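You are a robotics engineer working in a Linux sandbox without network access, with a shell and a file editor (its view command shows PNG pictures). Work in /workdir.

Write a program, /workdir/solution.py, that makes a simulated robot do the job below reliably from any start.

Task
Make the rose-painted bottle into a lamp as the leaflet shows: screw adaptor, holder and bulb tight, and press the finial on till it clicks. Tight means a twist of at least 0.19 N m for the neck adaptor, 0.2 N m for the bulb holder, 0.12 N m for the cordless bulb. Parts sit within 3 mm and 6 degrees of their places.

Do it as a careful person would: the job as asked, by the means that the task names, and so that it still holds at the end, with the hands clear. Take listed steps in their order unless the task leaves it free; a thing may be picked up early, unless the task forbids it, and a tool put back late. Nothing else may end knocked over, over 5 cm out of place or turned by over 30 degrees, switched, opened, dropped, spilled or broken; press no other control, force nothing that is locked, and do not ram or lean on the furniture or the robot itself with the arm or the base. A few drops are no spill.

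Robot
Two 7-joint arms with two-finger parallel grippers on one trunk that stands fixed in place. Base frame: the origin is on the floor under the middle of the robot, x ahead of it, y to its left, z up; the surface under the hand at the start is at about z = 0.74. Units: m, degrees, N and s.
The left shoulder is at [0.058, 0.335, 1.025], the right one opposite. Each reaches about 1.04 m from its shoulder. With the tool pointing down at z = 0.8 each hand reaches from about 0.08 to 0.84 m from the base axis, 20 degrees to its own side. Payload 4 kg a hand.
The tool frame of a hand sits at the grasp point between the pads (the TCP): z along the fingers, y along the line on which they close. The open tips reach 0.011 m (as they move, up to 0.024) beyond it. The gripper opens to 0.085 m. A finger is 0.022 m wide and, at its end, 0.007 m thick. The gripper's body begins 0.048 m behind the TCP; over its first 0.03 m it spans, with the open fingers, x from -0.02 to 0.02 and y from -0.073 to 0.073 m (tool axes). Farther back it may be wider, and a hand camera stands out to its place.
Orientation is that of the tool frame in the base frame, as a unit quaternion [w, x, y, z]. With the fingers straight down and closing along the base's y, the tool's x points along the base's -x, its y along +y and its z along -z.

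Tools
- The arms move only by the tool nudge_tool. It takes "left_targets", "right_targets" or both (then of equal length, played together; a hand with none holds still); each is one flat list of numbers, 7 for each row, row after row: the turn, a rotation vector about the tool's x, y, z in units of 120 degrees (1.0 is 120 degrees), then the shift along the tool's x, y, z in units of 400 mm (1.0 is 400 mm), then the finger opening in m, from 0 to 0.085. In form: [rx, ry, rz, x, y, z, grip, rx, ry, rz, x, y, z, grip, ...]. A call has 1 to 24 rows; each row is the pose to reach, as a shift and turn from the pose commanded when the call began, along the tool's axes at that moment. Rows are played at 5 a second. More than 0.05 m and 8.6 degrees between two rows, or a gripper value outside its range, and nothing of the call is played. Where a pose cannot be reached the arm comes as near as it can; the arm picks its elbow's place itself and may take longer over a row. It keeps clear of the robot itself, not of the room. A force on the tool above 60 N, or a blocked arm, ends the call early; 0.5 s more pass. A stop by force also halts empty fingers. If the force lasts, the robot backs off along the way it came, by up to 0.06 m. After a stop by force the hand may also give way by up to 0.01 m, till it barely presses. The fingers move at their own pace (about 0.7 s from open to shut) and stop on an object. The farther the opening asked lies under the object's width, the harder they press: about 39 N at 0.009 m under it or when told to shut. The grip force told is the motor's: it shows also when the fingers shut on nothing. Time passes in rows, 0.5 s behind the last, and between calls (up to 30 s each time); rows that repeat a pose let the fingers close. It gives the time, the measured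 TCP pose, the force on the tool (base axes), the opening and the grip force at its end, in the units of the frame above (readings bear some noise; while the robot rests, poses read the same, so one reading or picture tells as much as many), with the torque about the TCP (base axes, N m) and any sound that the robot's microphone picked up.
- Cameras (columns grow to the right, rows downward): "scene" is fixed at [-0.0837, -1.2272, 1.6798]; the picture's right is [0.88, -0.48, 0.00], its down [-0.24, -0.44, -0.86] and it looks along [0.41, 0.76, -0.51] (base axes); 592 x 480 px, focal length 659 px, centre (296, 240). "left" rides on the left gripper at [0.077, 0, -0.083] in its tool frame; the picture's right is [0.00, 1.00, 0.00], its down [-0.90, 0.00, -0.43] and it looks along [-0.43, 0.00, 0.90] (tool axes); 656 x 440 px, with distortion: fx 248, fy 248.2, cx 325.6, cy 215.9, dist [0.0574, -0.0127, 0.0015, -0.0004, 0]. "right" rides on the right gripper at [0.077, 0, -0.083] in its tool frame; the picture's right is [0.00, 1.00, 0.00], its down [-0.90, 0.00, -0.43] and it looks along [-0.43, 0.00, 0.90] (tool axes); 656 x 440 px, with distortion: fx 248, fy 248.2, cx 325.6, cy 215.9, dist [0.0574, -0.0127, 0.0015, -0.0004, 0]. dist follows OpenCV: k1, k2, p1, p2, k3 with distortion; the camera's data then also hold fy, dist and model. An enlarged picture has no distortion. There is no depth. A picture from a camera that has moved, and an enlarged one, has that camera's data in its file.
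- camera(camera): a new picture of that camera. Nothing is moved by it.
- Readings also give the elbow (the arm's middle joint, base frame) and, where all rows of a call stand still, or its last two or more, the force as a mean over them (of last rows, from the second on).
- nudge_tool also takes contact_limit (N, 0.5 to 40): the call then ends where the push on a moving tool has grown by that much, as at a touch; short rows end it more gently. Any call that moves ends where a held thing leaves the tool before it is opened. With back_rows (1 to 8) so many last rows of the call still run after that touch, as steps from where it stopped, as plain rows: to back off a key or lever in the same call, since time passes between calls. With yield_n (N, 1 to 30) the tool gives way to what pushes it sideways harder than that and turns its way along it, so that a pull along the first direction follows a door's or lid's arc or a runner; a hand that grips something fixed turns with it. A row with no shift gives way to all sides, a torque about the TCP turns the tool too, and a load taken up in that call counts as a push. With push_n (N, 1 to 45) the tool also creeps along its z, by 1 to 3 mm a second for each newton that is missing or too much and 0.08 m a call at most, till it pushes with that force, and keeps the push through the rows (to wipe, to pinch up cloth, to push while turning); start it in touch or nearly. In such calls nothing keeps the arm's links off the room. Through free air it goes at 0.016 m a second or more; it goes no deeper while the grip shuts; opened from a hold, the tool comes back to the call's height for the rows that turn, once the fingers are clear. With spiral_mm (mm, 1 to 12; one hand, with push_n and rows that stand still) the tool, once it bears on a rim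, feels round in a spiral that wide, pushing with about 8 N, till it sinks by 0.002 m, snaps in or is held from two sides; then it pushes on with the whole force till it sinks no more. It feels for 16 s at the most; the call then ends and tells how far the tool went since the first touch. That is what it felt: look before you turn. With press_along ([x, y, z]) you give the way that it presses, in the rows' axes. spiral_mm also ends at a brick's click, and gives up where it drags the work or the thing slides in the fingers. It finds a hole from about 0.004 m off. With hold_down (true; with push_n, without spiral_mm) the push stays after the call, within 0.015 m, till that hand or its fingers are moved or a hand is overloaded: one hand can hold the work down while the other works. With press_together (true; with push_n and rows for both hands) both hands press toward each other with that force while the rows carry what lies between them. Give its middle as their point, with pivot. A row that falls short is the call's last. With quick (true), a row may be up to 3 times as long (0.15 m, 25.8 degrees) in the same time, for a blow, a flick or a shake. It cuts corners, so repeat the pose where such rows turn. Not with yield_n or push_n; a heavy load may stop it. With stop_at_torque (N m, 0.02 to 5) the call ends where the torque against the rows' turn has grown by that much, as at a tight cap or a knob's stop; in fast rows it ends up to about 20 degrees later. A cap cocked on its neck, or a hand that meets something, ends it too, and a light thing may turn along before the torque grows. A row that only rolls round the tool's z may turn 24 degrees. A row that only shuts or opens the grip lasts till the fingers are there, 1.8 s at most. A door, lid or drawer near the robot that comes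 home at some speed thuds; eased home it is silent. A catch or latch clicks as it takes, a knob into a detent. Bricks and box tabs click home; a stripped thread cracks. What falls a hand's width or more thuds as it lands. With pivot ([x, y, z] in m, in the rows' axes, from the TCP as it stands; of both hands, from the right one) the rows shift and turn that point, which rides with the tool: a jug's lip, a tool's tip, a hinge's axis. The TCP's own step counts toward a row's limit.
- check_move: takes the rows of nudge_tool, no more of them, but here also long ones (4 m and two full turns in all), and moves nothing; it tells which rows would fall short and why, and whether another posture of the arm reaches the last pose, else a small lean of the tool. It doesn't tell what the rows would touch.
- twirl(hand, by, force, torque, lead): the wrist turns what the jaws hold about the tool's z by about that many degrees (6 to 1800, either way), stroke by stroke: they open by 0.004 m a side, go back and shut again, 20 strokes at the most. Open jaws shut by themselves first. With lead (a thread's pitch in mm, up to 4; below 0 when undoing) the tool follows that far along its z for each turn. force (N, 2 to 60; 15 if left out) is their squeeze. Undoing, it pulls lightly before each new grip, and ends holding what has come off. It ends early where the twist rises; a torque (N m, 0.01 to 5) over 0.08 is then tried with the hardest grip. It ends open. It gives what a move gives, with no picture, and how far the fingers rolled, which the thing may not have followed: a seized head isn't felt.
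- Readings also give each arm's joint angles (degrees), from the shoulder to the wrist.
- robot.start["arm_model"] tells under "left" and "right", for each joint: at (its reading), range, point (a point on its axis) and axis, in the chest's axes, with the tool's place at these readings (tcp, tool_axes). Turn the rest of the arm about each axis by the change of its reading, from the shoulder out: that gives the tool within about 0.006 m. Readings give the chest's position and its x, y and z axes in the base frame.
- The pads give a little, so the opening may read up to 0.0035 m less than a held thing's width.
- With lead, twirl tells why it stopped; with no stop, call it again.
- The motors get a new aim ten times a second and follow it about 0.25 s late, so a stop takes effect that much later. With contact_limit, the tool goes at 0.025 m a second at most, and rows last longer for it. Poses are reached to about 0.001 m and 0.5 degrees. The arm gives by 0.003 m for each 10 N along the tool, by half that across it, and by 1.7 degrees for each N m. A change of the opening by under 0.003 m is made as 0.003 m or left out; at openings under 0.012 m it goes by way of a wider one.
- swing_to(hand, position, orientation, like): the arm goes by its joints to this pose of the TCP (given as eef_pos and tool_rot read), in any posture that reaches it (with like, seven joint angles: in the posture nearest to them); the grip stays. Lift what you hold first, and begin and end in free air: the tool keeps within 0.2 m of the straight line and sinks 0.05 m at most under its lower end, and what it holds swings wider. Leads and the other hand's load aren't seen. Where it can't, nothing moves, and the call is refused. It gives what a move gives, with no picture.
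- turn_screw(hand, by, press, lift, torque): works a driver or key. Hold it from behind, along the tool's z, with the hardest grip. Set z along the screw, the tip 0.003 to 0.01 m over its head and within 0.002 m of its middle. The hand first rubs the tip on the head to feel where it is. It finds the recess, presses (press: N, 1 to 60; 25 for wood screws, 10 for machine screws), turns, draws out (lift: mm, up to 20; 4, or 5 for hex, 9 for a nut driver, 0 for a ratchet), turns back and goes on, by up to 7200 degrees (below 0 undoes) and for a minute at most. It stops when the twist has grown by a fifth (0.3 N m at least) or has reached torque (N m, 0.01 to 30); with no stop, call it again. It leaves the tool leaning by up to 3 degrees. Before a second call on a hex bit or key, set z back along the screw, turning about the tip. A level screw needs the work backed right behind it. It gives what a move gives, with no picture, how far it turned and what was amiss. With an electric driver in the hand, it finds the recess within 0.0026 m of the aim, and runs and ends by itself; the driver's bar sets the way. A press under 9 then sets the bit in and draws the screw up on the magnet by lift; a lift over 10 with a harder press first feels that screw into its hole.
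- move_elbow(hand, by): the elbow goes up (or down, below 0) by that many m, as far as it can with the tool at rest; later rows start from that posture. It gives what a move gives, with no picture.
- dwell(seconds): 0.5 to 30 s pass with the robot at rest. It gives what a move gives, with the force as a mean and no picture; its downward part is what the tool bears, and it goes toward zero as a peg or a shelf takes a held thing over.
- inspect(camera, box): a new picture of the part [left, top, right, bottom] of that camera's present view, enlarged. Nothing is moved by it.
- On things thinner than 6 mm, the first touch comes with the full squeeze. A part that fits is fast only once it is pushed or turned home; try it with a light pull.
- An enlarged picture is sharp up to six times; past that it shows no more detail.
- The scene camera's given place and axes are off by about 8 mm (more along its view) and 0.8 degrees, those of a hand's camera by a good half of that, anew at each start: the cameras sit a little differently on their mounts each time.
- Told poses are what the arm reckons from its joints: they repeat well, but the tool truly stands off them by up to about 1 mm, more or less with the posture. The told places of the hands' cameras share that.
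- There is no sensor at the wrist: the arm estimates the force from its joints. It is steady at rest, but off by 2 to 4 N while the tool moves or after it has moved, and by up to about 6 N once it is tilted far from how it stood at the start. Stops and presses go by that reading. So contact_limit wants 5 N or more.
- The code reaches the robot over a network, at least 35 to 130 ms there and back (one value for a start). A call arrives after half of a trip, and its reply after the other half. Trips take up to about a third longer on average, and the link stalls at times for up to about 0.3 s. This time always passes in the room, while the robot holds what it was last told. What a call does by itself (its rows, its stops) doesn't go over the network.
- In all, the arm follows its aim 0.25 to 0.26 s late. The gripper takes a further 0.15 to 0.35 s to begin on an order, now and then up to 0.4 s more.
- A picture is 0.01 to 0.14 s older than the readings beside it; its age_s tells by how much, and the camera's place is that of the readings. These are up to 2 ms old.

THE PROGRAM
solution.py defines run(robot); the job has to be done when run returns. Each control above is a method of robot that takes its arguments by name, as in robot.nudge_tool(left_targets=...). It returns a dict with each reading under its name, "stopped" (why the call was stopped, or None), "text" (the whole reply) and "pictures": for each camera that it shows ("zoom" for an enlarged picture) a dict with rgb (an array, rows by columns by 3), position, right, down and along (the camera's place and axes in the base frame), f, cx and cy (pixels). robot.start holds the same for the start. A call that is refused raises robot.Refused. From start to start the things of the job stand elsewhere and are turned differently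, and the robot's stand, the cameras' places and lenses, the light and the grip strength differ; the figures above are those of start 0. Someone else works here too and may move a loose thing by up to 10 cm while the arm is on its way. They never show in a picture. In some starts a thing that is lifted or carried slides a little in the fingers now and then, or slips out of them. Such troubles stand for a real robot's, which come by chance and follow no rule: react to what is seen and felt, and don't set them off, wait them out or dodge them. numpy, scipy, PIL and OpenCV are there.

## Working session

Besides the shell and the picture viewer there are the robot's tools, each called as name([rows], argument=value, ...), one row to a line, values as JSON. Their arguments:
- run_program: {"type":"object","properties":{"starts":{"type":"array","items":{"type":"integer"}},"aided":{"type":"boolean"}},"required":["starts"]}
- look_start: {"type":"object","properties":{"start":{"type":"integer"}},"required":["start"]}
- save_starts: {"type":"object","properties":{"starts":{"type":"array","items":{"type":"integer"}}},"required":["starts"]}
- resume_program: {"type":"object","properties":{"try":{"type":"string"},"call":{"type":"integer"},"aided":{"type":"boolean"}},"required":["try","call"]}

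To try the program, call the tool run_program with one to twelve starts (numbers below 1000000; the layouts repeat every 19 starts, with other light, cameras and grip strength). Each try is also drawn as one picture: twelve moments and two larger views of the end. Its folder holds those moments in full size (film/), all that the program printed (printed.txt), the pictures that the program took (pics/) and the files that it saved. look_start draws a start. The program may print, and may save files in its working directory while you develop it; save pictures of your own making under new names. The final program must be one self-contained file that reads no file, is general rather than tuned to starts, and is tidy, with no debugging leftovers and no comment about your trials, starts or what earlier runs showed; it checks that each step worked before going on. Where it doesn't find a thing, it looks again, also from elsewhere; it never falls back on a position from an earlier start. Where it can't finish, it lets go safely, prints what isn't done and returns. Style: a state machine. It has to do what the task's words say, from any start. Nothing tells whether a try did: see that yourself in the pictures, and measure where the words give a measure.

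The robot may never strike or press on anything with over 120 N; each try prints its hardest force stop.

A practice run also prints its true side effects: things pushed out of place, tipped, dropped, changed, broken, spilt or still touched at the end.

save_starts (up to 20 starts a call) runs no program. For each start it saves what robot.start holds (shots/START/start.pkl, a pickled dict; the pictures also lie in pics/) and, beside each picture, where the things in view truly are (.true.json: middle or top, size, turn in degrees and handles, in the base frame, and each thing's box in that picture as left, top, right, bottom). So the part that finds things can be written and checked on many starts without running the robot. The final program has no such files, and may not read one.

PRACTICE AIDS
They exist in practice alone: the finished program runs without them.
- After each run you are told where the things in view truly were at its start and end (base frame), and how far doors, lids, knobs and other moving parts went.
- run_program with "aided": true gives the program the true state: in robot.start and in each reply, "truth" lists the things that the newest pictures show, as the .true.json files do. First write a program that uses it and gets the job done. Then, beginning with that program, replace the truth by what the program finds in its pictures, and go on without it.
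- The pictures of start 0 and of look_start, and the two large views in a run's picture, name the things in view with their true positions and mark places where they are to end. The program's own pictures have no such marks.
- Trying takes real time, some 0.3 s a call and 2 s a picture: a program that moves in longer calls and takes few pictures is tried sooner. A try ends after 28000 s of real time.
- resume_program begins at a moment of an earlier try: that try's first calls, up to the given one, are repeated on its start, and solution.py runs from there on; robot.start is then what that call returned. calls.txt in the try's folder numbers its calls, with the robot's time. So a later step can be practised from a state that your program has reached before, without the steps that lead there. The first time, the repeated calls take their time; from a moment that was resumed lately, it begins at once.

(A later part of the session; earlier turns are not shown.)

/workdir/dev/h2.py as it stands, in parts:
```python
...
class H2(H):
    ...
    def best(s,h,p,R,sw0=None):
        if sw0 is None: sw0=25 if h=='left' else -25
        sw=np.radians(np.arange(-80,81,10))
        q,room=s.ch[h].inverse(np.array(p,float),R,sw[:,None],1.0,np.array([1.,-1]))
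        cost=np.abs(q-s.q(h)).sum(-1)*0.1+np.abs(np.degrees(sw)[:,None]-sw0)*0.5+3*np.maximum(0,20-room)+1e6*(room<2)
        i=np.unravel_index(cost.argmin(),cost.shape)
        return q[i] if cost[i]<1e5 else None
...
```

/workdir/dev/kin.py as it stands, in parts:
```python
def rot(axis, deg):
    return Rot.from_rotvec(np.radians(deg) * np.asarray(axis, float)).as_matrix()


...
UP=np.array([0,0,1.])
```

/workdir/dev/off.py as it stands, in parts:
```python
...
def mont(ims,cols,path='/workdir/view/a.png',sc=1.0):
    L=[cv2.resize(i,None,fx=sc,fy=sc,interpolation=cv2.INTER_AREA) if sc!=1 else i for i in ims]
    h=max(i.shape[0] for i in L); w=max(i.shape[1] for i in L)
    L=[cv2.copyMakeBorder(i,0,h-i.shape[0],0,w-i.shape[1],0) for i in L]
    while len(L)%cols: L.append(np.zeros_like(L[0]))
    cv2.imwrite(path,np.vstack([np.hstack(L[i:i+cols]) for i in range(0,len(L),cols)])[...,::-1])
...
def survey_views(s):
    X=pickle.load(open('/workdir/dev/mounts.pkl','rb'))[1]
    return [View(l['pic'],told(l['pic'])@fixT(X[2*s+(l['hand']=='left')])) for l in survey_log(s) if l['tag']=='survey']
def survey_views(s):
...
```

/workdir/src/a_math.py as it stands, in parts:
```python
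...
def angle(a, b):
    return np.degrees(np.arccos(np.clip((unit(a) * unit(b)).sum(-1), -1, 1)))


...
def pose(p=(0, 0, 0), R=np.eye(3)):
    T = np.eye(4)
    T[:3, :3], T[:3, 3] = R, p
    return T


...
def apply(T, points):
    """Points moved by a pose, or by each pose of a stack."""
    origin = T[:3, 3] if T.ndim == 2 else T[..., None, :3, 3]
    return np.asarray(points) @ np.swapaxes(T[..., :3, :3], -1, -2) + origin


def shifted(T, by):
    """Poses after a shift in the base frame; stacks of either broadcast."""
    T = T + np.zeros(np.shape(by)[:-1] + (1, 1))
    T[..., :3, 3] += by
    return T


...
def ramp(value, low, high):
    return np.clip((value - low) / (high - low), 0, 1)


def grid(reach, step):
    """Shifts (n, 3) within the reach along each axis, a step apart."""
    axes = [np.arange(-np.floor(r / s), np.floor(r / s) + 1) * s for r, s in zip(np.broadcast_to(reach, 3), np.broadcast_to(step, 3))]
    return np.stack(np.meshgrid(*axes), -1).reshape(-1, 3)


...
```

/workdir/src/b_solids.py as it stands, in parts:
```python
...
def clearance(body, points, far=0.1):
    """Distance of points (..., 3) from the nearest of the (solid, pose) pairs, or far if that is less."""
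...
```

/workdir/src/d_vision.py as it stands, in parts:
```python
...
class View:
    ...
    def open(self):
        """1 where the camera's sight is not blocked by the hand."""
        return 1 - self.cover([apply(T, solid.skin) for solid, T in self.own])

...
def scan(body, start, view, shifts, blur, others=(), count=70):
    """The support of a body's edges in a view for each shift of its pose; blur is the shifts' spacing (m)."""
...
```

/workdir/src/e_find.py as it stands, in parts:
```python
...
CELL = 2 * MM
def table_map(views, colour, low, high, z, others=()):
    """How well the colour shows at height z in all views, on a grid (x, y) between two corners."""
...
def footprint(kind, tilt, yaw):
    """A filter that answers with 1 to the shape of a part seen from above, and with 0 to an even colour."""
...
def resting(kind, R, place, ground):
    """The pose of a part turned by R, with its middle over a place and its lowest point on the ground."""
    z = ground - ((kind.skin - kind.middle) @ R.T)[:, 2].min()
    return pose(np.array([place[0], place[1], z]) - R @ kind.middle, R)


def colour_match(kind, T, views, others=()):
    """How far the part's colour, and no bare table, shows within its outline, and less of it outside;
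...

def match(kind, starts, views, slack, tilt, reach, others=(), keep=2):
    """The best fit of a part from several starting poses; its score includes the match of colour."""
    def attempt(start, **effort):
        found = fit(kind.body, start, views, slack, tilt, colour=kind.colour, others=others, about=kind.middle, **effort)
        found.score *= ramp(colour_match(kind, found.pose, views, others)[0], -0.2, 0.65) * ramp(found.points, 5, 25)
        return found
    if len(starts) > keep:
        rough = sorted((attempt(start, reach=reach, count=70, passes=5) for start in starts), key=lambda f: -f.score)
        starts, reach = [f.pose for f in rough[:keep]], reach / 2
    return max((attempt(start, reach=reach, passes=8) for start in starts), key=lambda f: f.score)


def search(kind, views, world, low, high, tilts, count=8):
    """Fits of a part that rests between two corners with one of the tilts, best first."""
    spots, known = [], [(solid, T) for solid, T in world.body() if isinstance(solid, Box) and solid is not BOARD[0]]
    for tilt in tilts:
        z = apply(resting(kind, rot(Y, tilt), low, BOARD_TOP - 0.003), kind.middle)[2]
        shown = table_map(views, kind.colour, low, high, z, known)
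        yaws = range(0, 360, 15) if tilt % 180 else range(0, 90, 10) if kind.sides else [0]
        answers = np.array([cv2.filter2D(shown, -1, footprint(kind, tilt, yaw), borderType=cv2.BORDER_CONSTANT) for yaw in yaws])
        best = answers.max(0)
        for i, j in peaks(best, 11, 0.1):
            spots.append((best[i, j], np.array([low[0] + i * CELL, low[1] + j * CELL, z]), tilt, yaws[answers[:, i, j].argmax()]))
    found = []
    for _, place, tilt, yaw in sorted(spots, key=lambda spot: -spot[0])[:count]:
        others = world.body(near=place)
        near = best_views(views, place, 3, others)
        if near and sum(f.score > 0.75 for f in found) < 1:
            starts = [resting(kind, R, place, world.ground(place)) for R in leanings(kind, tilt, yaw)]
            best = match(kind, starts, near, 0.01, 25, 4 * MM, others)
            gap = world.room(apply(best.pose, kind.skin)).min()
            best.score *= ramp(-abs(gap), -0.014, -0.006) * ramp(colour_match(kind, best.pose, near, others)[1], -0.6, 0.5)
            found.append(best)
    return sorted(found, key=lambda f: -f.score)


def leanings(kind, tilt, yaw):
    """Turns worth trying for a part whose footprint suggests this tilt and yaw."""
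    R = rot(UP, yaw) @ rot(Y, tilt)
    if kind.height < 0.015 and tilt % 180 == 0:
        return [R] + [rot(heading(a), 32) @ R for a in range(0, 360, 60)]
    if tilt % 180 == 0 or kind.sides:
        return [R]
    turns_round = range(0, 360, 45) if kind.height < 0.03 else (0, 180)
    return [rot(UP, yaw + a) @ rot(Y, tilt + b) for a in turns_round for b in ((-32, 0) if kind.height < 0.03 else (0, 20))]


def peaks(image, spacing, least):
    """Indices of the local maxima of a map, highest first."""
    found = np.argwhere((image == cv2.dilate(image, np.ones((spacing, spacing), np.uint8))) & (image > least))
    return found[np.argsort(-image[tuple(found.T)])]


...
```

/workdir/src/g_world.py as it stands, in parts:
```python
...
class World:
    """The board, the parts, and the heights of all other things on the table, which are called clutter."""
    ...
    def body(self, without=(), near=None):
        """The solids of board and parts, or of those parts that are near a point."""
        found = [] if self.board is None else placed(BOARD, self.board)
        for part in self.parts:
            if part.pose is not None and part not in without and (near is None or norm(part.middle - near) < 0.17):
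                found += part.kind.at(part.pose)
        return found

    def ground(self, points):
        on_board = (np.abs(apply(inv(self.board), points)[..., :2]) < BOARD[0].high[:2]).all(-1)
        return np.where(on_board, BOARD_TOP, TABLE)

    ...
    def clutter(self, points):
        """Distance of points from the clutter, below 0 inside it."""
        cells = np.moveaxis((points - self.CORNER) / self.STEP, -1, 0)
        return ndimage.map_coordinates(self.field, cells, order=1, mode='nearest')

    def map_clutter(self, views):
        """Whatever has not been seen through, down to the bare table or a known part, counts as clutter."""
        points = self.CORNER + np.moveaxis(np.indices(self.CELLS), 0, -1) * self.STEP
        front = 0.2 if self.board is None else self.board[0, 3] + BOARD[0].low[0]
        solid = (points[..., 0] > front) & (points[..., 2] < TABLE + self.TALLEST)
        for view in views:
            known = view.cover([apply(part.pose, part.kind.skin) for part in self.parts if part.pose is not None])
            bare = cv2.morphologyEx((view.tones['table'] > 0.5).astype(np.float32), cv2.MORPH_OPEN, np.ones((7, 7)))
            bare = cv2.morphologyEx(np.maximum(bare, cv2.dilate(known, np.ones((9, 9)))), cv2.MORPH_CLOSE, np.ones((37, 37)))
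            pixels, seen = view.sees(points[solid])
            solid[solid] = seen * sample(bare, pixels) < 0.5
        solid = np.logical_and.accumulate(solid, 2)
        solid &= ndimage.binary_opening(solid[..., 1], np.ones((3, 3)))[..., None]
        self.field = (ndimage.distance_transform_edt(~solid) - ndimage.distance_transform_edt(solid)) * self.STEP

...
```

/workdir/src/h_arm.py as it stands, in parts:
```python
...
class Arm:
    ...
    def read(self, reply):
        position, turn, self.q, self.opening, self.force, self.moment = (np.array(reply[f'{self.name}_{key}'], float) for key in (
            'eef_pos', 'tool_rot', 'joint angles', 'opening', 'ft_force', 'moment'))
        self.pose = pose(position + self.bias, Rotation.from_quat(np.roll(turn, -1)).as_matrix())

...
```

View /workdir/view/a.png

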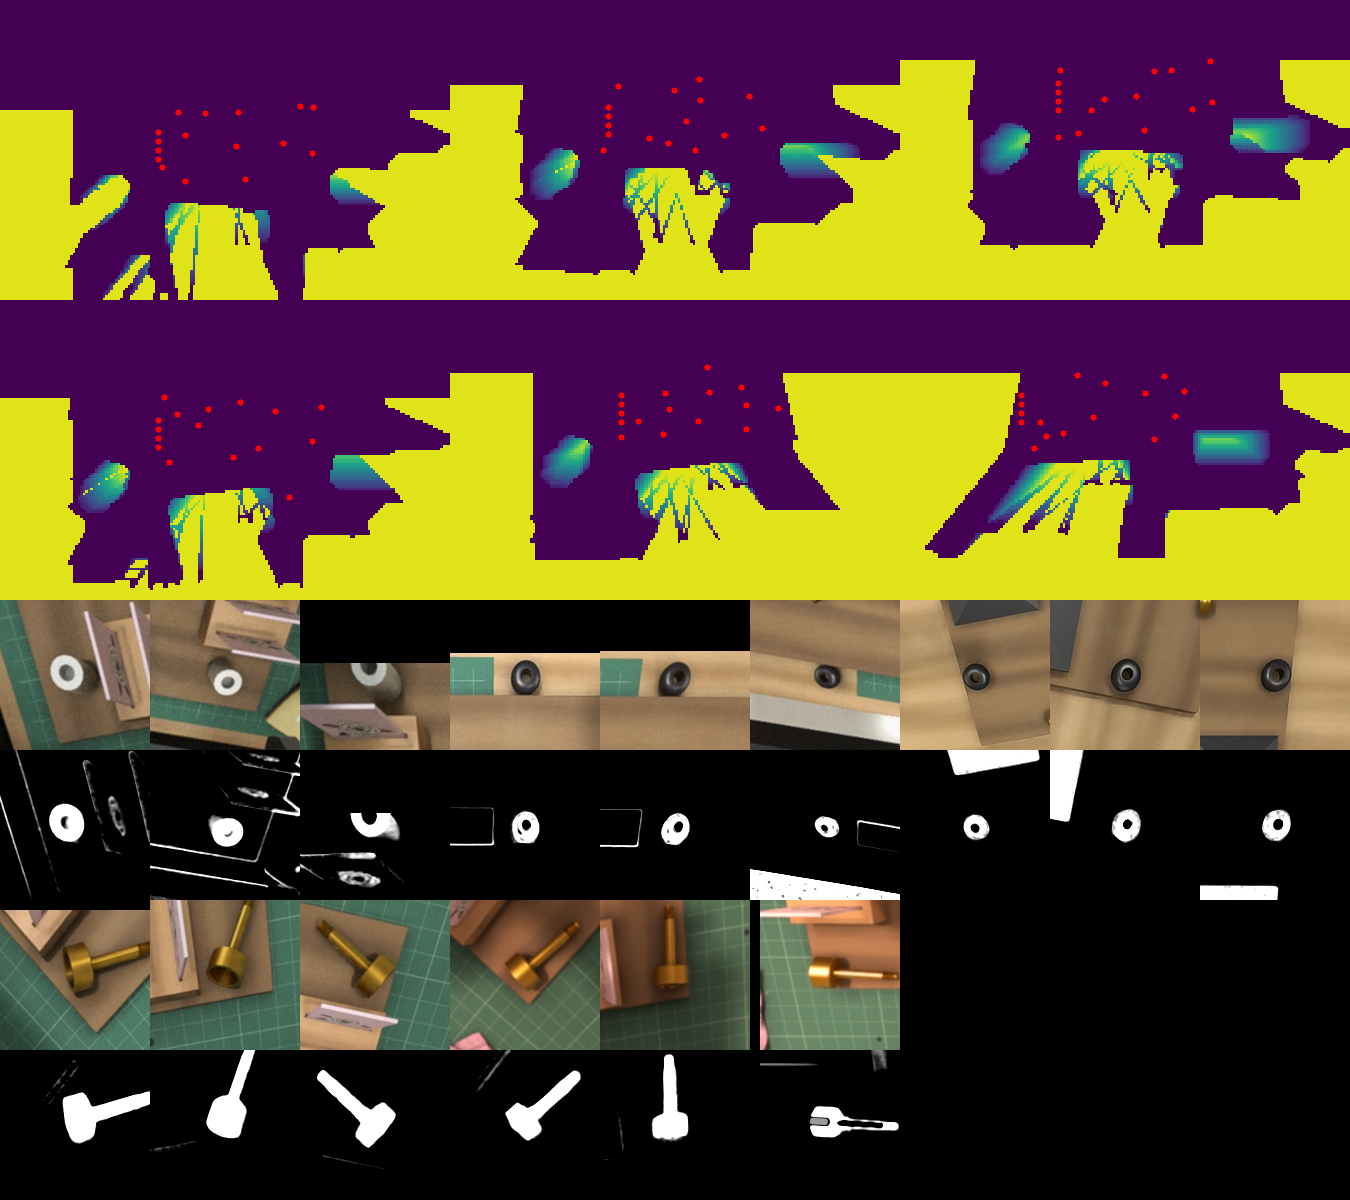

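```bash
cd /workdir; python - <<'E'
s=open('src/e_find.py').read()
s=s.replace("""    spots, known = [], [(solid, T) for solid, T in world.body() if isinstance(solid, Box) and solid is not BOARD[0]]
""","""    spots, known = [], [(solid, T) for solid, T in world.body() if isinstance(solid, Box) and solid is not BOARD[0]]
    bare = cv2.GaussianBlur(table_map(views, 'table', low, high, TABLE + 0.005, known), (0, 0), (kind.radius + 0.01) / CELL)
""")
s=s.replace("""        best = answers.max(0)
        for i, j in peaks(best, 11, 0.1):
            spots.append((best[i, j], np.array([low[0] + i * CELL, low[1] + j * CELL, z]), tilt, yaws[answers[:, i, j].argmax()]))
""","""        best = (answers.max(0) * ramp(bare, -0.1, 0.5)).astype(np.float32)
        for i, j in peaks(best, 11, 0.08):
            place = np.array([low[0] + i * CELL, low[1] + j * CELL, z])
            if clearance(known, place[None])[0] > 5 * MM:
                spots.append((best[i, j], place, tilt, yaws[answers[:, i, j].argmax()]))
""")
s=s.replace("if near and sum(f.score > 0.75 for f in found) < 1:","if near and not any(f.score > 0.75 for f in found):")
s=s.replace("""            best.score *= ramp(-abs(gap), -0.014, -0.006) * ramp(colour_match(kind, best.pose, near, others)[1], -0.6, 0.5)
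""","""            best.score *= ramp(-abs(gap), -0.014, -0.006) * ramp(colour_match(kind, best.pose, near, others)[1], -0.6, 0.5)
            best.score *= clearance(known, apply(best.pose, kind.middle)[None])[0] > 4 * MM
""")
open('src/e_find.py','w').write(s)
s=open('src/g_world.py').read()
s=s.replace('''        solid &= ndimage.binary_opening(solid[..., 1], np.ones((3, 3)))[..., None]
''','''        solid = np.logical_or.accumulate(ndimage.binary_opening(solid, np.ones((3, 3, 1))), 0)
''').replace('''"""Whatever has not been seen through, down to the bare table or a known part, counts as clutter."""''','''"""What has not been seen through, down to the bare table or a known part, is clutter, and so is all behind it."""''')
open('src/g_world.py','w').write(s)
E
cat >> dev/off.py <<'E'
def world(s):
    d=pickle.load(open(f'/tmp/world{s}.pkl','rb')); K={k.name:k for k in (FOOT,BOTTLE,ROOF,BASE,ADAPTOR,DISH,HOLDER,BULB,WHITE_BEAD,BLACK_BEAD,FINIAL,PANEL)}
    W=World([K[n] for n,_ in d['poses']]); W.board=d['board']; W.field=d['field']
    for p,(n,T) in zip(W.parts,d['poses']): p.pose=T
    return W
E
(python dev/f2.py 0 1 2 3 4 5 6 7 8 9 > /tmp/a.txt 2>&1 &  python dev/f2.py 10 11 12 13 14 15 16 17 18 > /tmp/b.txt 2>&1; wait); cat /tmp/a.txt /tmp/b.txt | python -c "
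import sys,re
for l in sys.stdin:
    p=l.strip().split(' | '); print(p[0][:8],[x for x in p[1:] if not re.match(r'\w+ 0.[6-9]\d\[',x) or re.search(r' 0.[5-9]\d\(',x)])"
```

```text
0 12 1 b []
1 9 1 bo ['hol 0.93[3,1] 0.61(bulb)']
2 9 1 bo ['bas 0.50[3,9] 0.11(-)']
3 9 1 bo ['bas 0.54[4,2] 0.07(-)']
4 11 1 b ['bas 0.46[5,1] 0.10(-)']
5 9 1 bo []
6 9 1 bo []
7 11 1 b ['hol 0.43(bulb) 0.37(bead)', 'bul 0.29(-) 0.28(-)']
8 9 1 bo []
9 9 1 bo ['hol 0.87[1,1] 0.50(bulb)']
10 15 1  []
11 15 1  ['roo 0.40[15,2] 0.25(base)']
12 11 1  ['ada 0.56[10,-2] 0.20(-)']
13 9 1 b ['bas 0.50[5,6] 0.13(-)']
14 13 1  []
15 11 1  ['roo 0.42(base) 0.33(roof)', 'bas 0.16(roof) 0.08(-)', 'bea 0.33(-) 0.28(-)', 'bea 0.33(-) 0.28(-)']
16 9 1 b ['hol 0.93[3,1] 0.51(bulb)']
17 8 1 b []
18 9 1 b []
```

```bash
cd /workdir; python - <<'E'
s=open('src/e_find.py').read()
s=s.replace("""            starts = [resting(kind, R, place, world.ground(place)) for R in leanings(kind, tilt, yaw)]
""","""            starts = [resting(kind, R, place, world.ground(place)) for R in leanings(kind, tilt, yaw)]
            starts = [drawn(kind, start, near, grid((0.014, 0.014, 0), 0.002), others) for start in starts]
""")
s=s.replace('''def match(kind,''','''def drawn(kind, start, views, shifts, others=()):
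    """The starting pose, after that one of the shifts which puts most of the part's edges on edges in the views."""
    return shifted(start, shifts[sum(scan(kind.body, start, view, shifts, 1.5 * MM, others) for view in views).argmax()])


def match(kind,''')
s=s.replace('''    if tilt % 180 == 0 or kind.sides:
        return [R]
''','''    if tilt % 180 == 0 or kind.sides:
        return [rot(UP, a) @ R for a in ((-7, 0, 7) if kind.sides else (0,))]
''')
open('src/e_find.py','w').write(s)
E
cat > dev/g1.py <<'E'
exec(open('/workdir/dev/off.py').read())
s=7; S=survey_views(s); W=world(s); c=W.board[:3,3]
for p in W.parts[6:12]: p.pose=None
low,high=(c[0]-0.26,c[1]-0.55,0),(c[0]+0.33,c[1]+0.55,0)
known=[(solid, T) for solid, T in W.body() if isinstance(solid, Box) and solid is not BOARD[0]]
m=table_map(S,'white',low,high,0.763,known); a=cv2.filter2D(m,-1,footprint(HOLDER,0,0))
g=lambda a:np.dstack([(a.clip(0,1)*255).astype(np.uint8)]*3)
mont([g(m),g(a*2),g(table_map(S,'table',low,high,0.745,known))],1,sc=1.5)
for f in search(HOLDER,S,W,low,high,[0]): print(round(f.score,2),apply(f.pose,HOLDER.middle),angle(f.pose[:3,2],UP))
E
python dev/g1.py;(python dev/f2.py 2 3 4 7 > /tmp/a.txt 2>&1 &  python dev/f2.py 11 12 13 15 > /tmp/b.txt 2>&1; wait); cat /tmp/a.txt /tmp/b.txt | python -c "
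import sys,re
for l in sys.stdin:
    p=l.strip().split(' | '); print(p[0][:8],[x for x in p[1:] if not re.match(r'\w+ 0.[6-9]\d\[',x) or re.search(r' 0.[5-9]\d\(',x)])"
```

```text
0.75 [ 0.2786 -0.2594  0.7664] 1.7678996727126008
0.43 [ 0.4375 -0.1374  0.7714] 7.43392340510463
0.28 [ 0.396  -0.0859  0.7637] 4.1597609364516845
0.22 [ 0.6106 -0.1911  0.7531] 9.181088871559268
0.2 [0.6133 0.1957 0.7643] 8.114889608575915
0.19 [0.4758 0.4217 0.7533] 1.3540963742605907
0.13 [0.5928 0.4301 0.753 ] 4.249756137133327
0.12 [0.1878 0.4692 0.7569] 0.8658923470073276
2 15 1 b ['hol 0.93[1,0] 0.50(bulb)']
3 11 1 b ['hol 0.94[2,1] 0.57(bulb)']
4 8 1 bo []
7 9 1 bo []
11 19 1  []
12 13 1  ['ada 0.56[10,-2] 0.28(-)', 'hol 0.93[2,2] 0.52(bead)']
13 10 1  []
15 11 0  ['roo 0.55[5,1] 0.42(base)', 'bea 0.37(-) 0.31(-)', 'bea 0.37(-) 0.31(-)']
```

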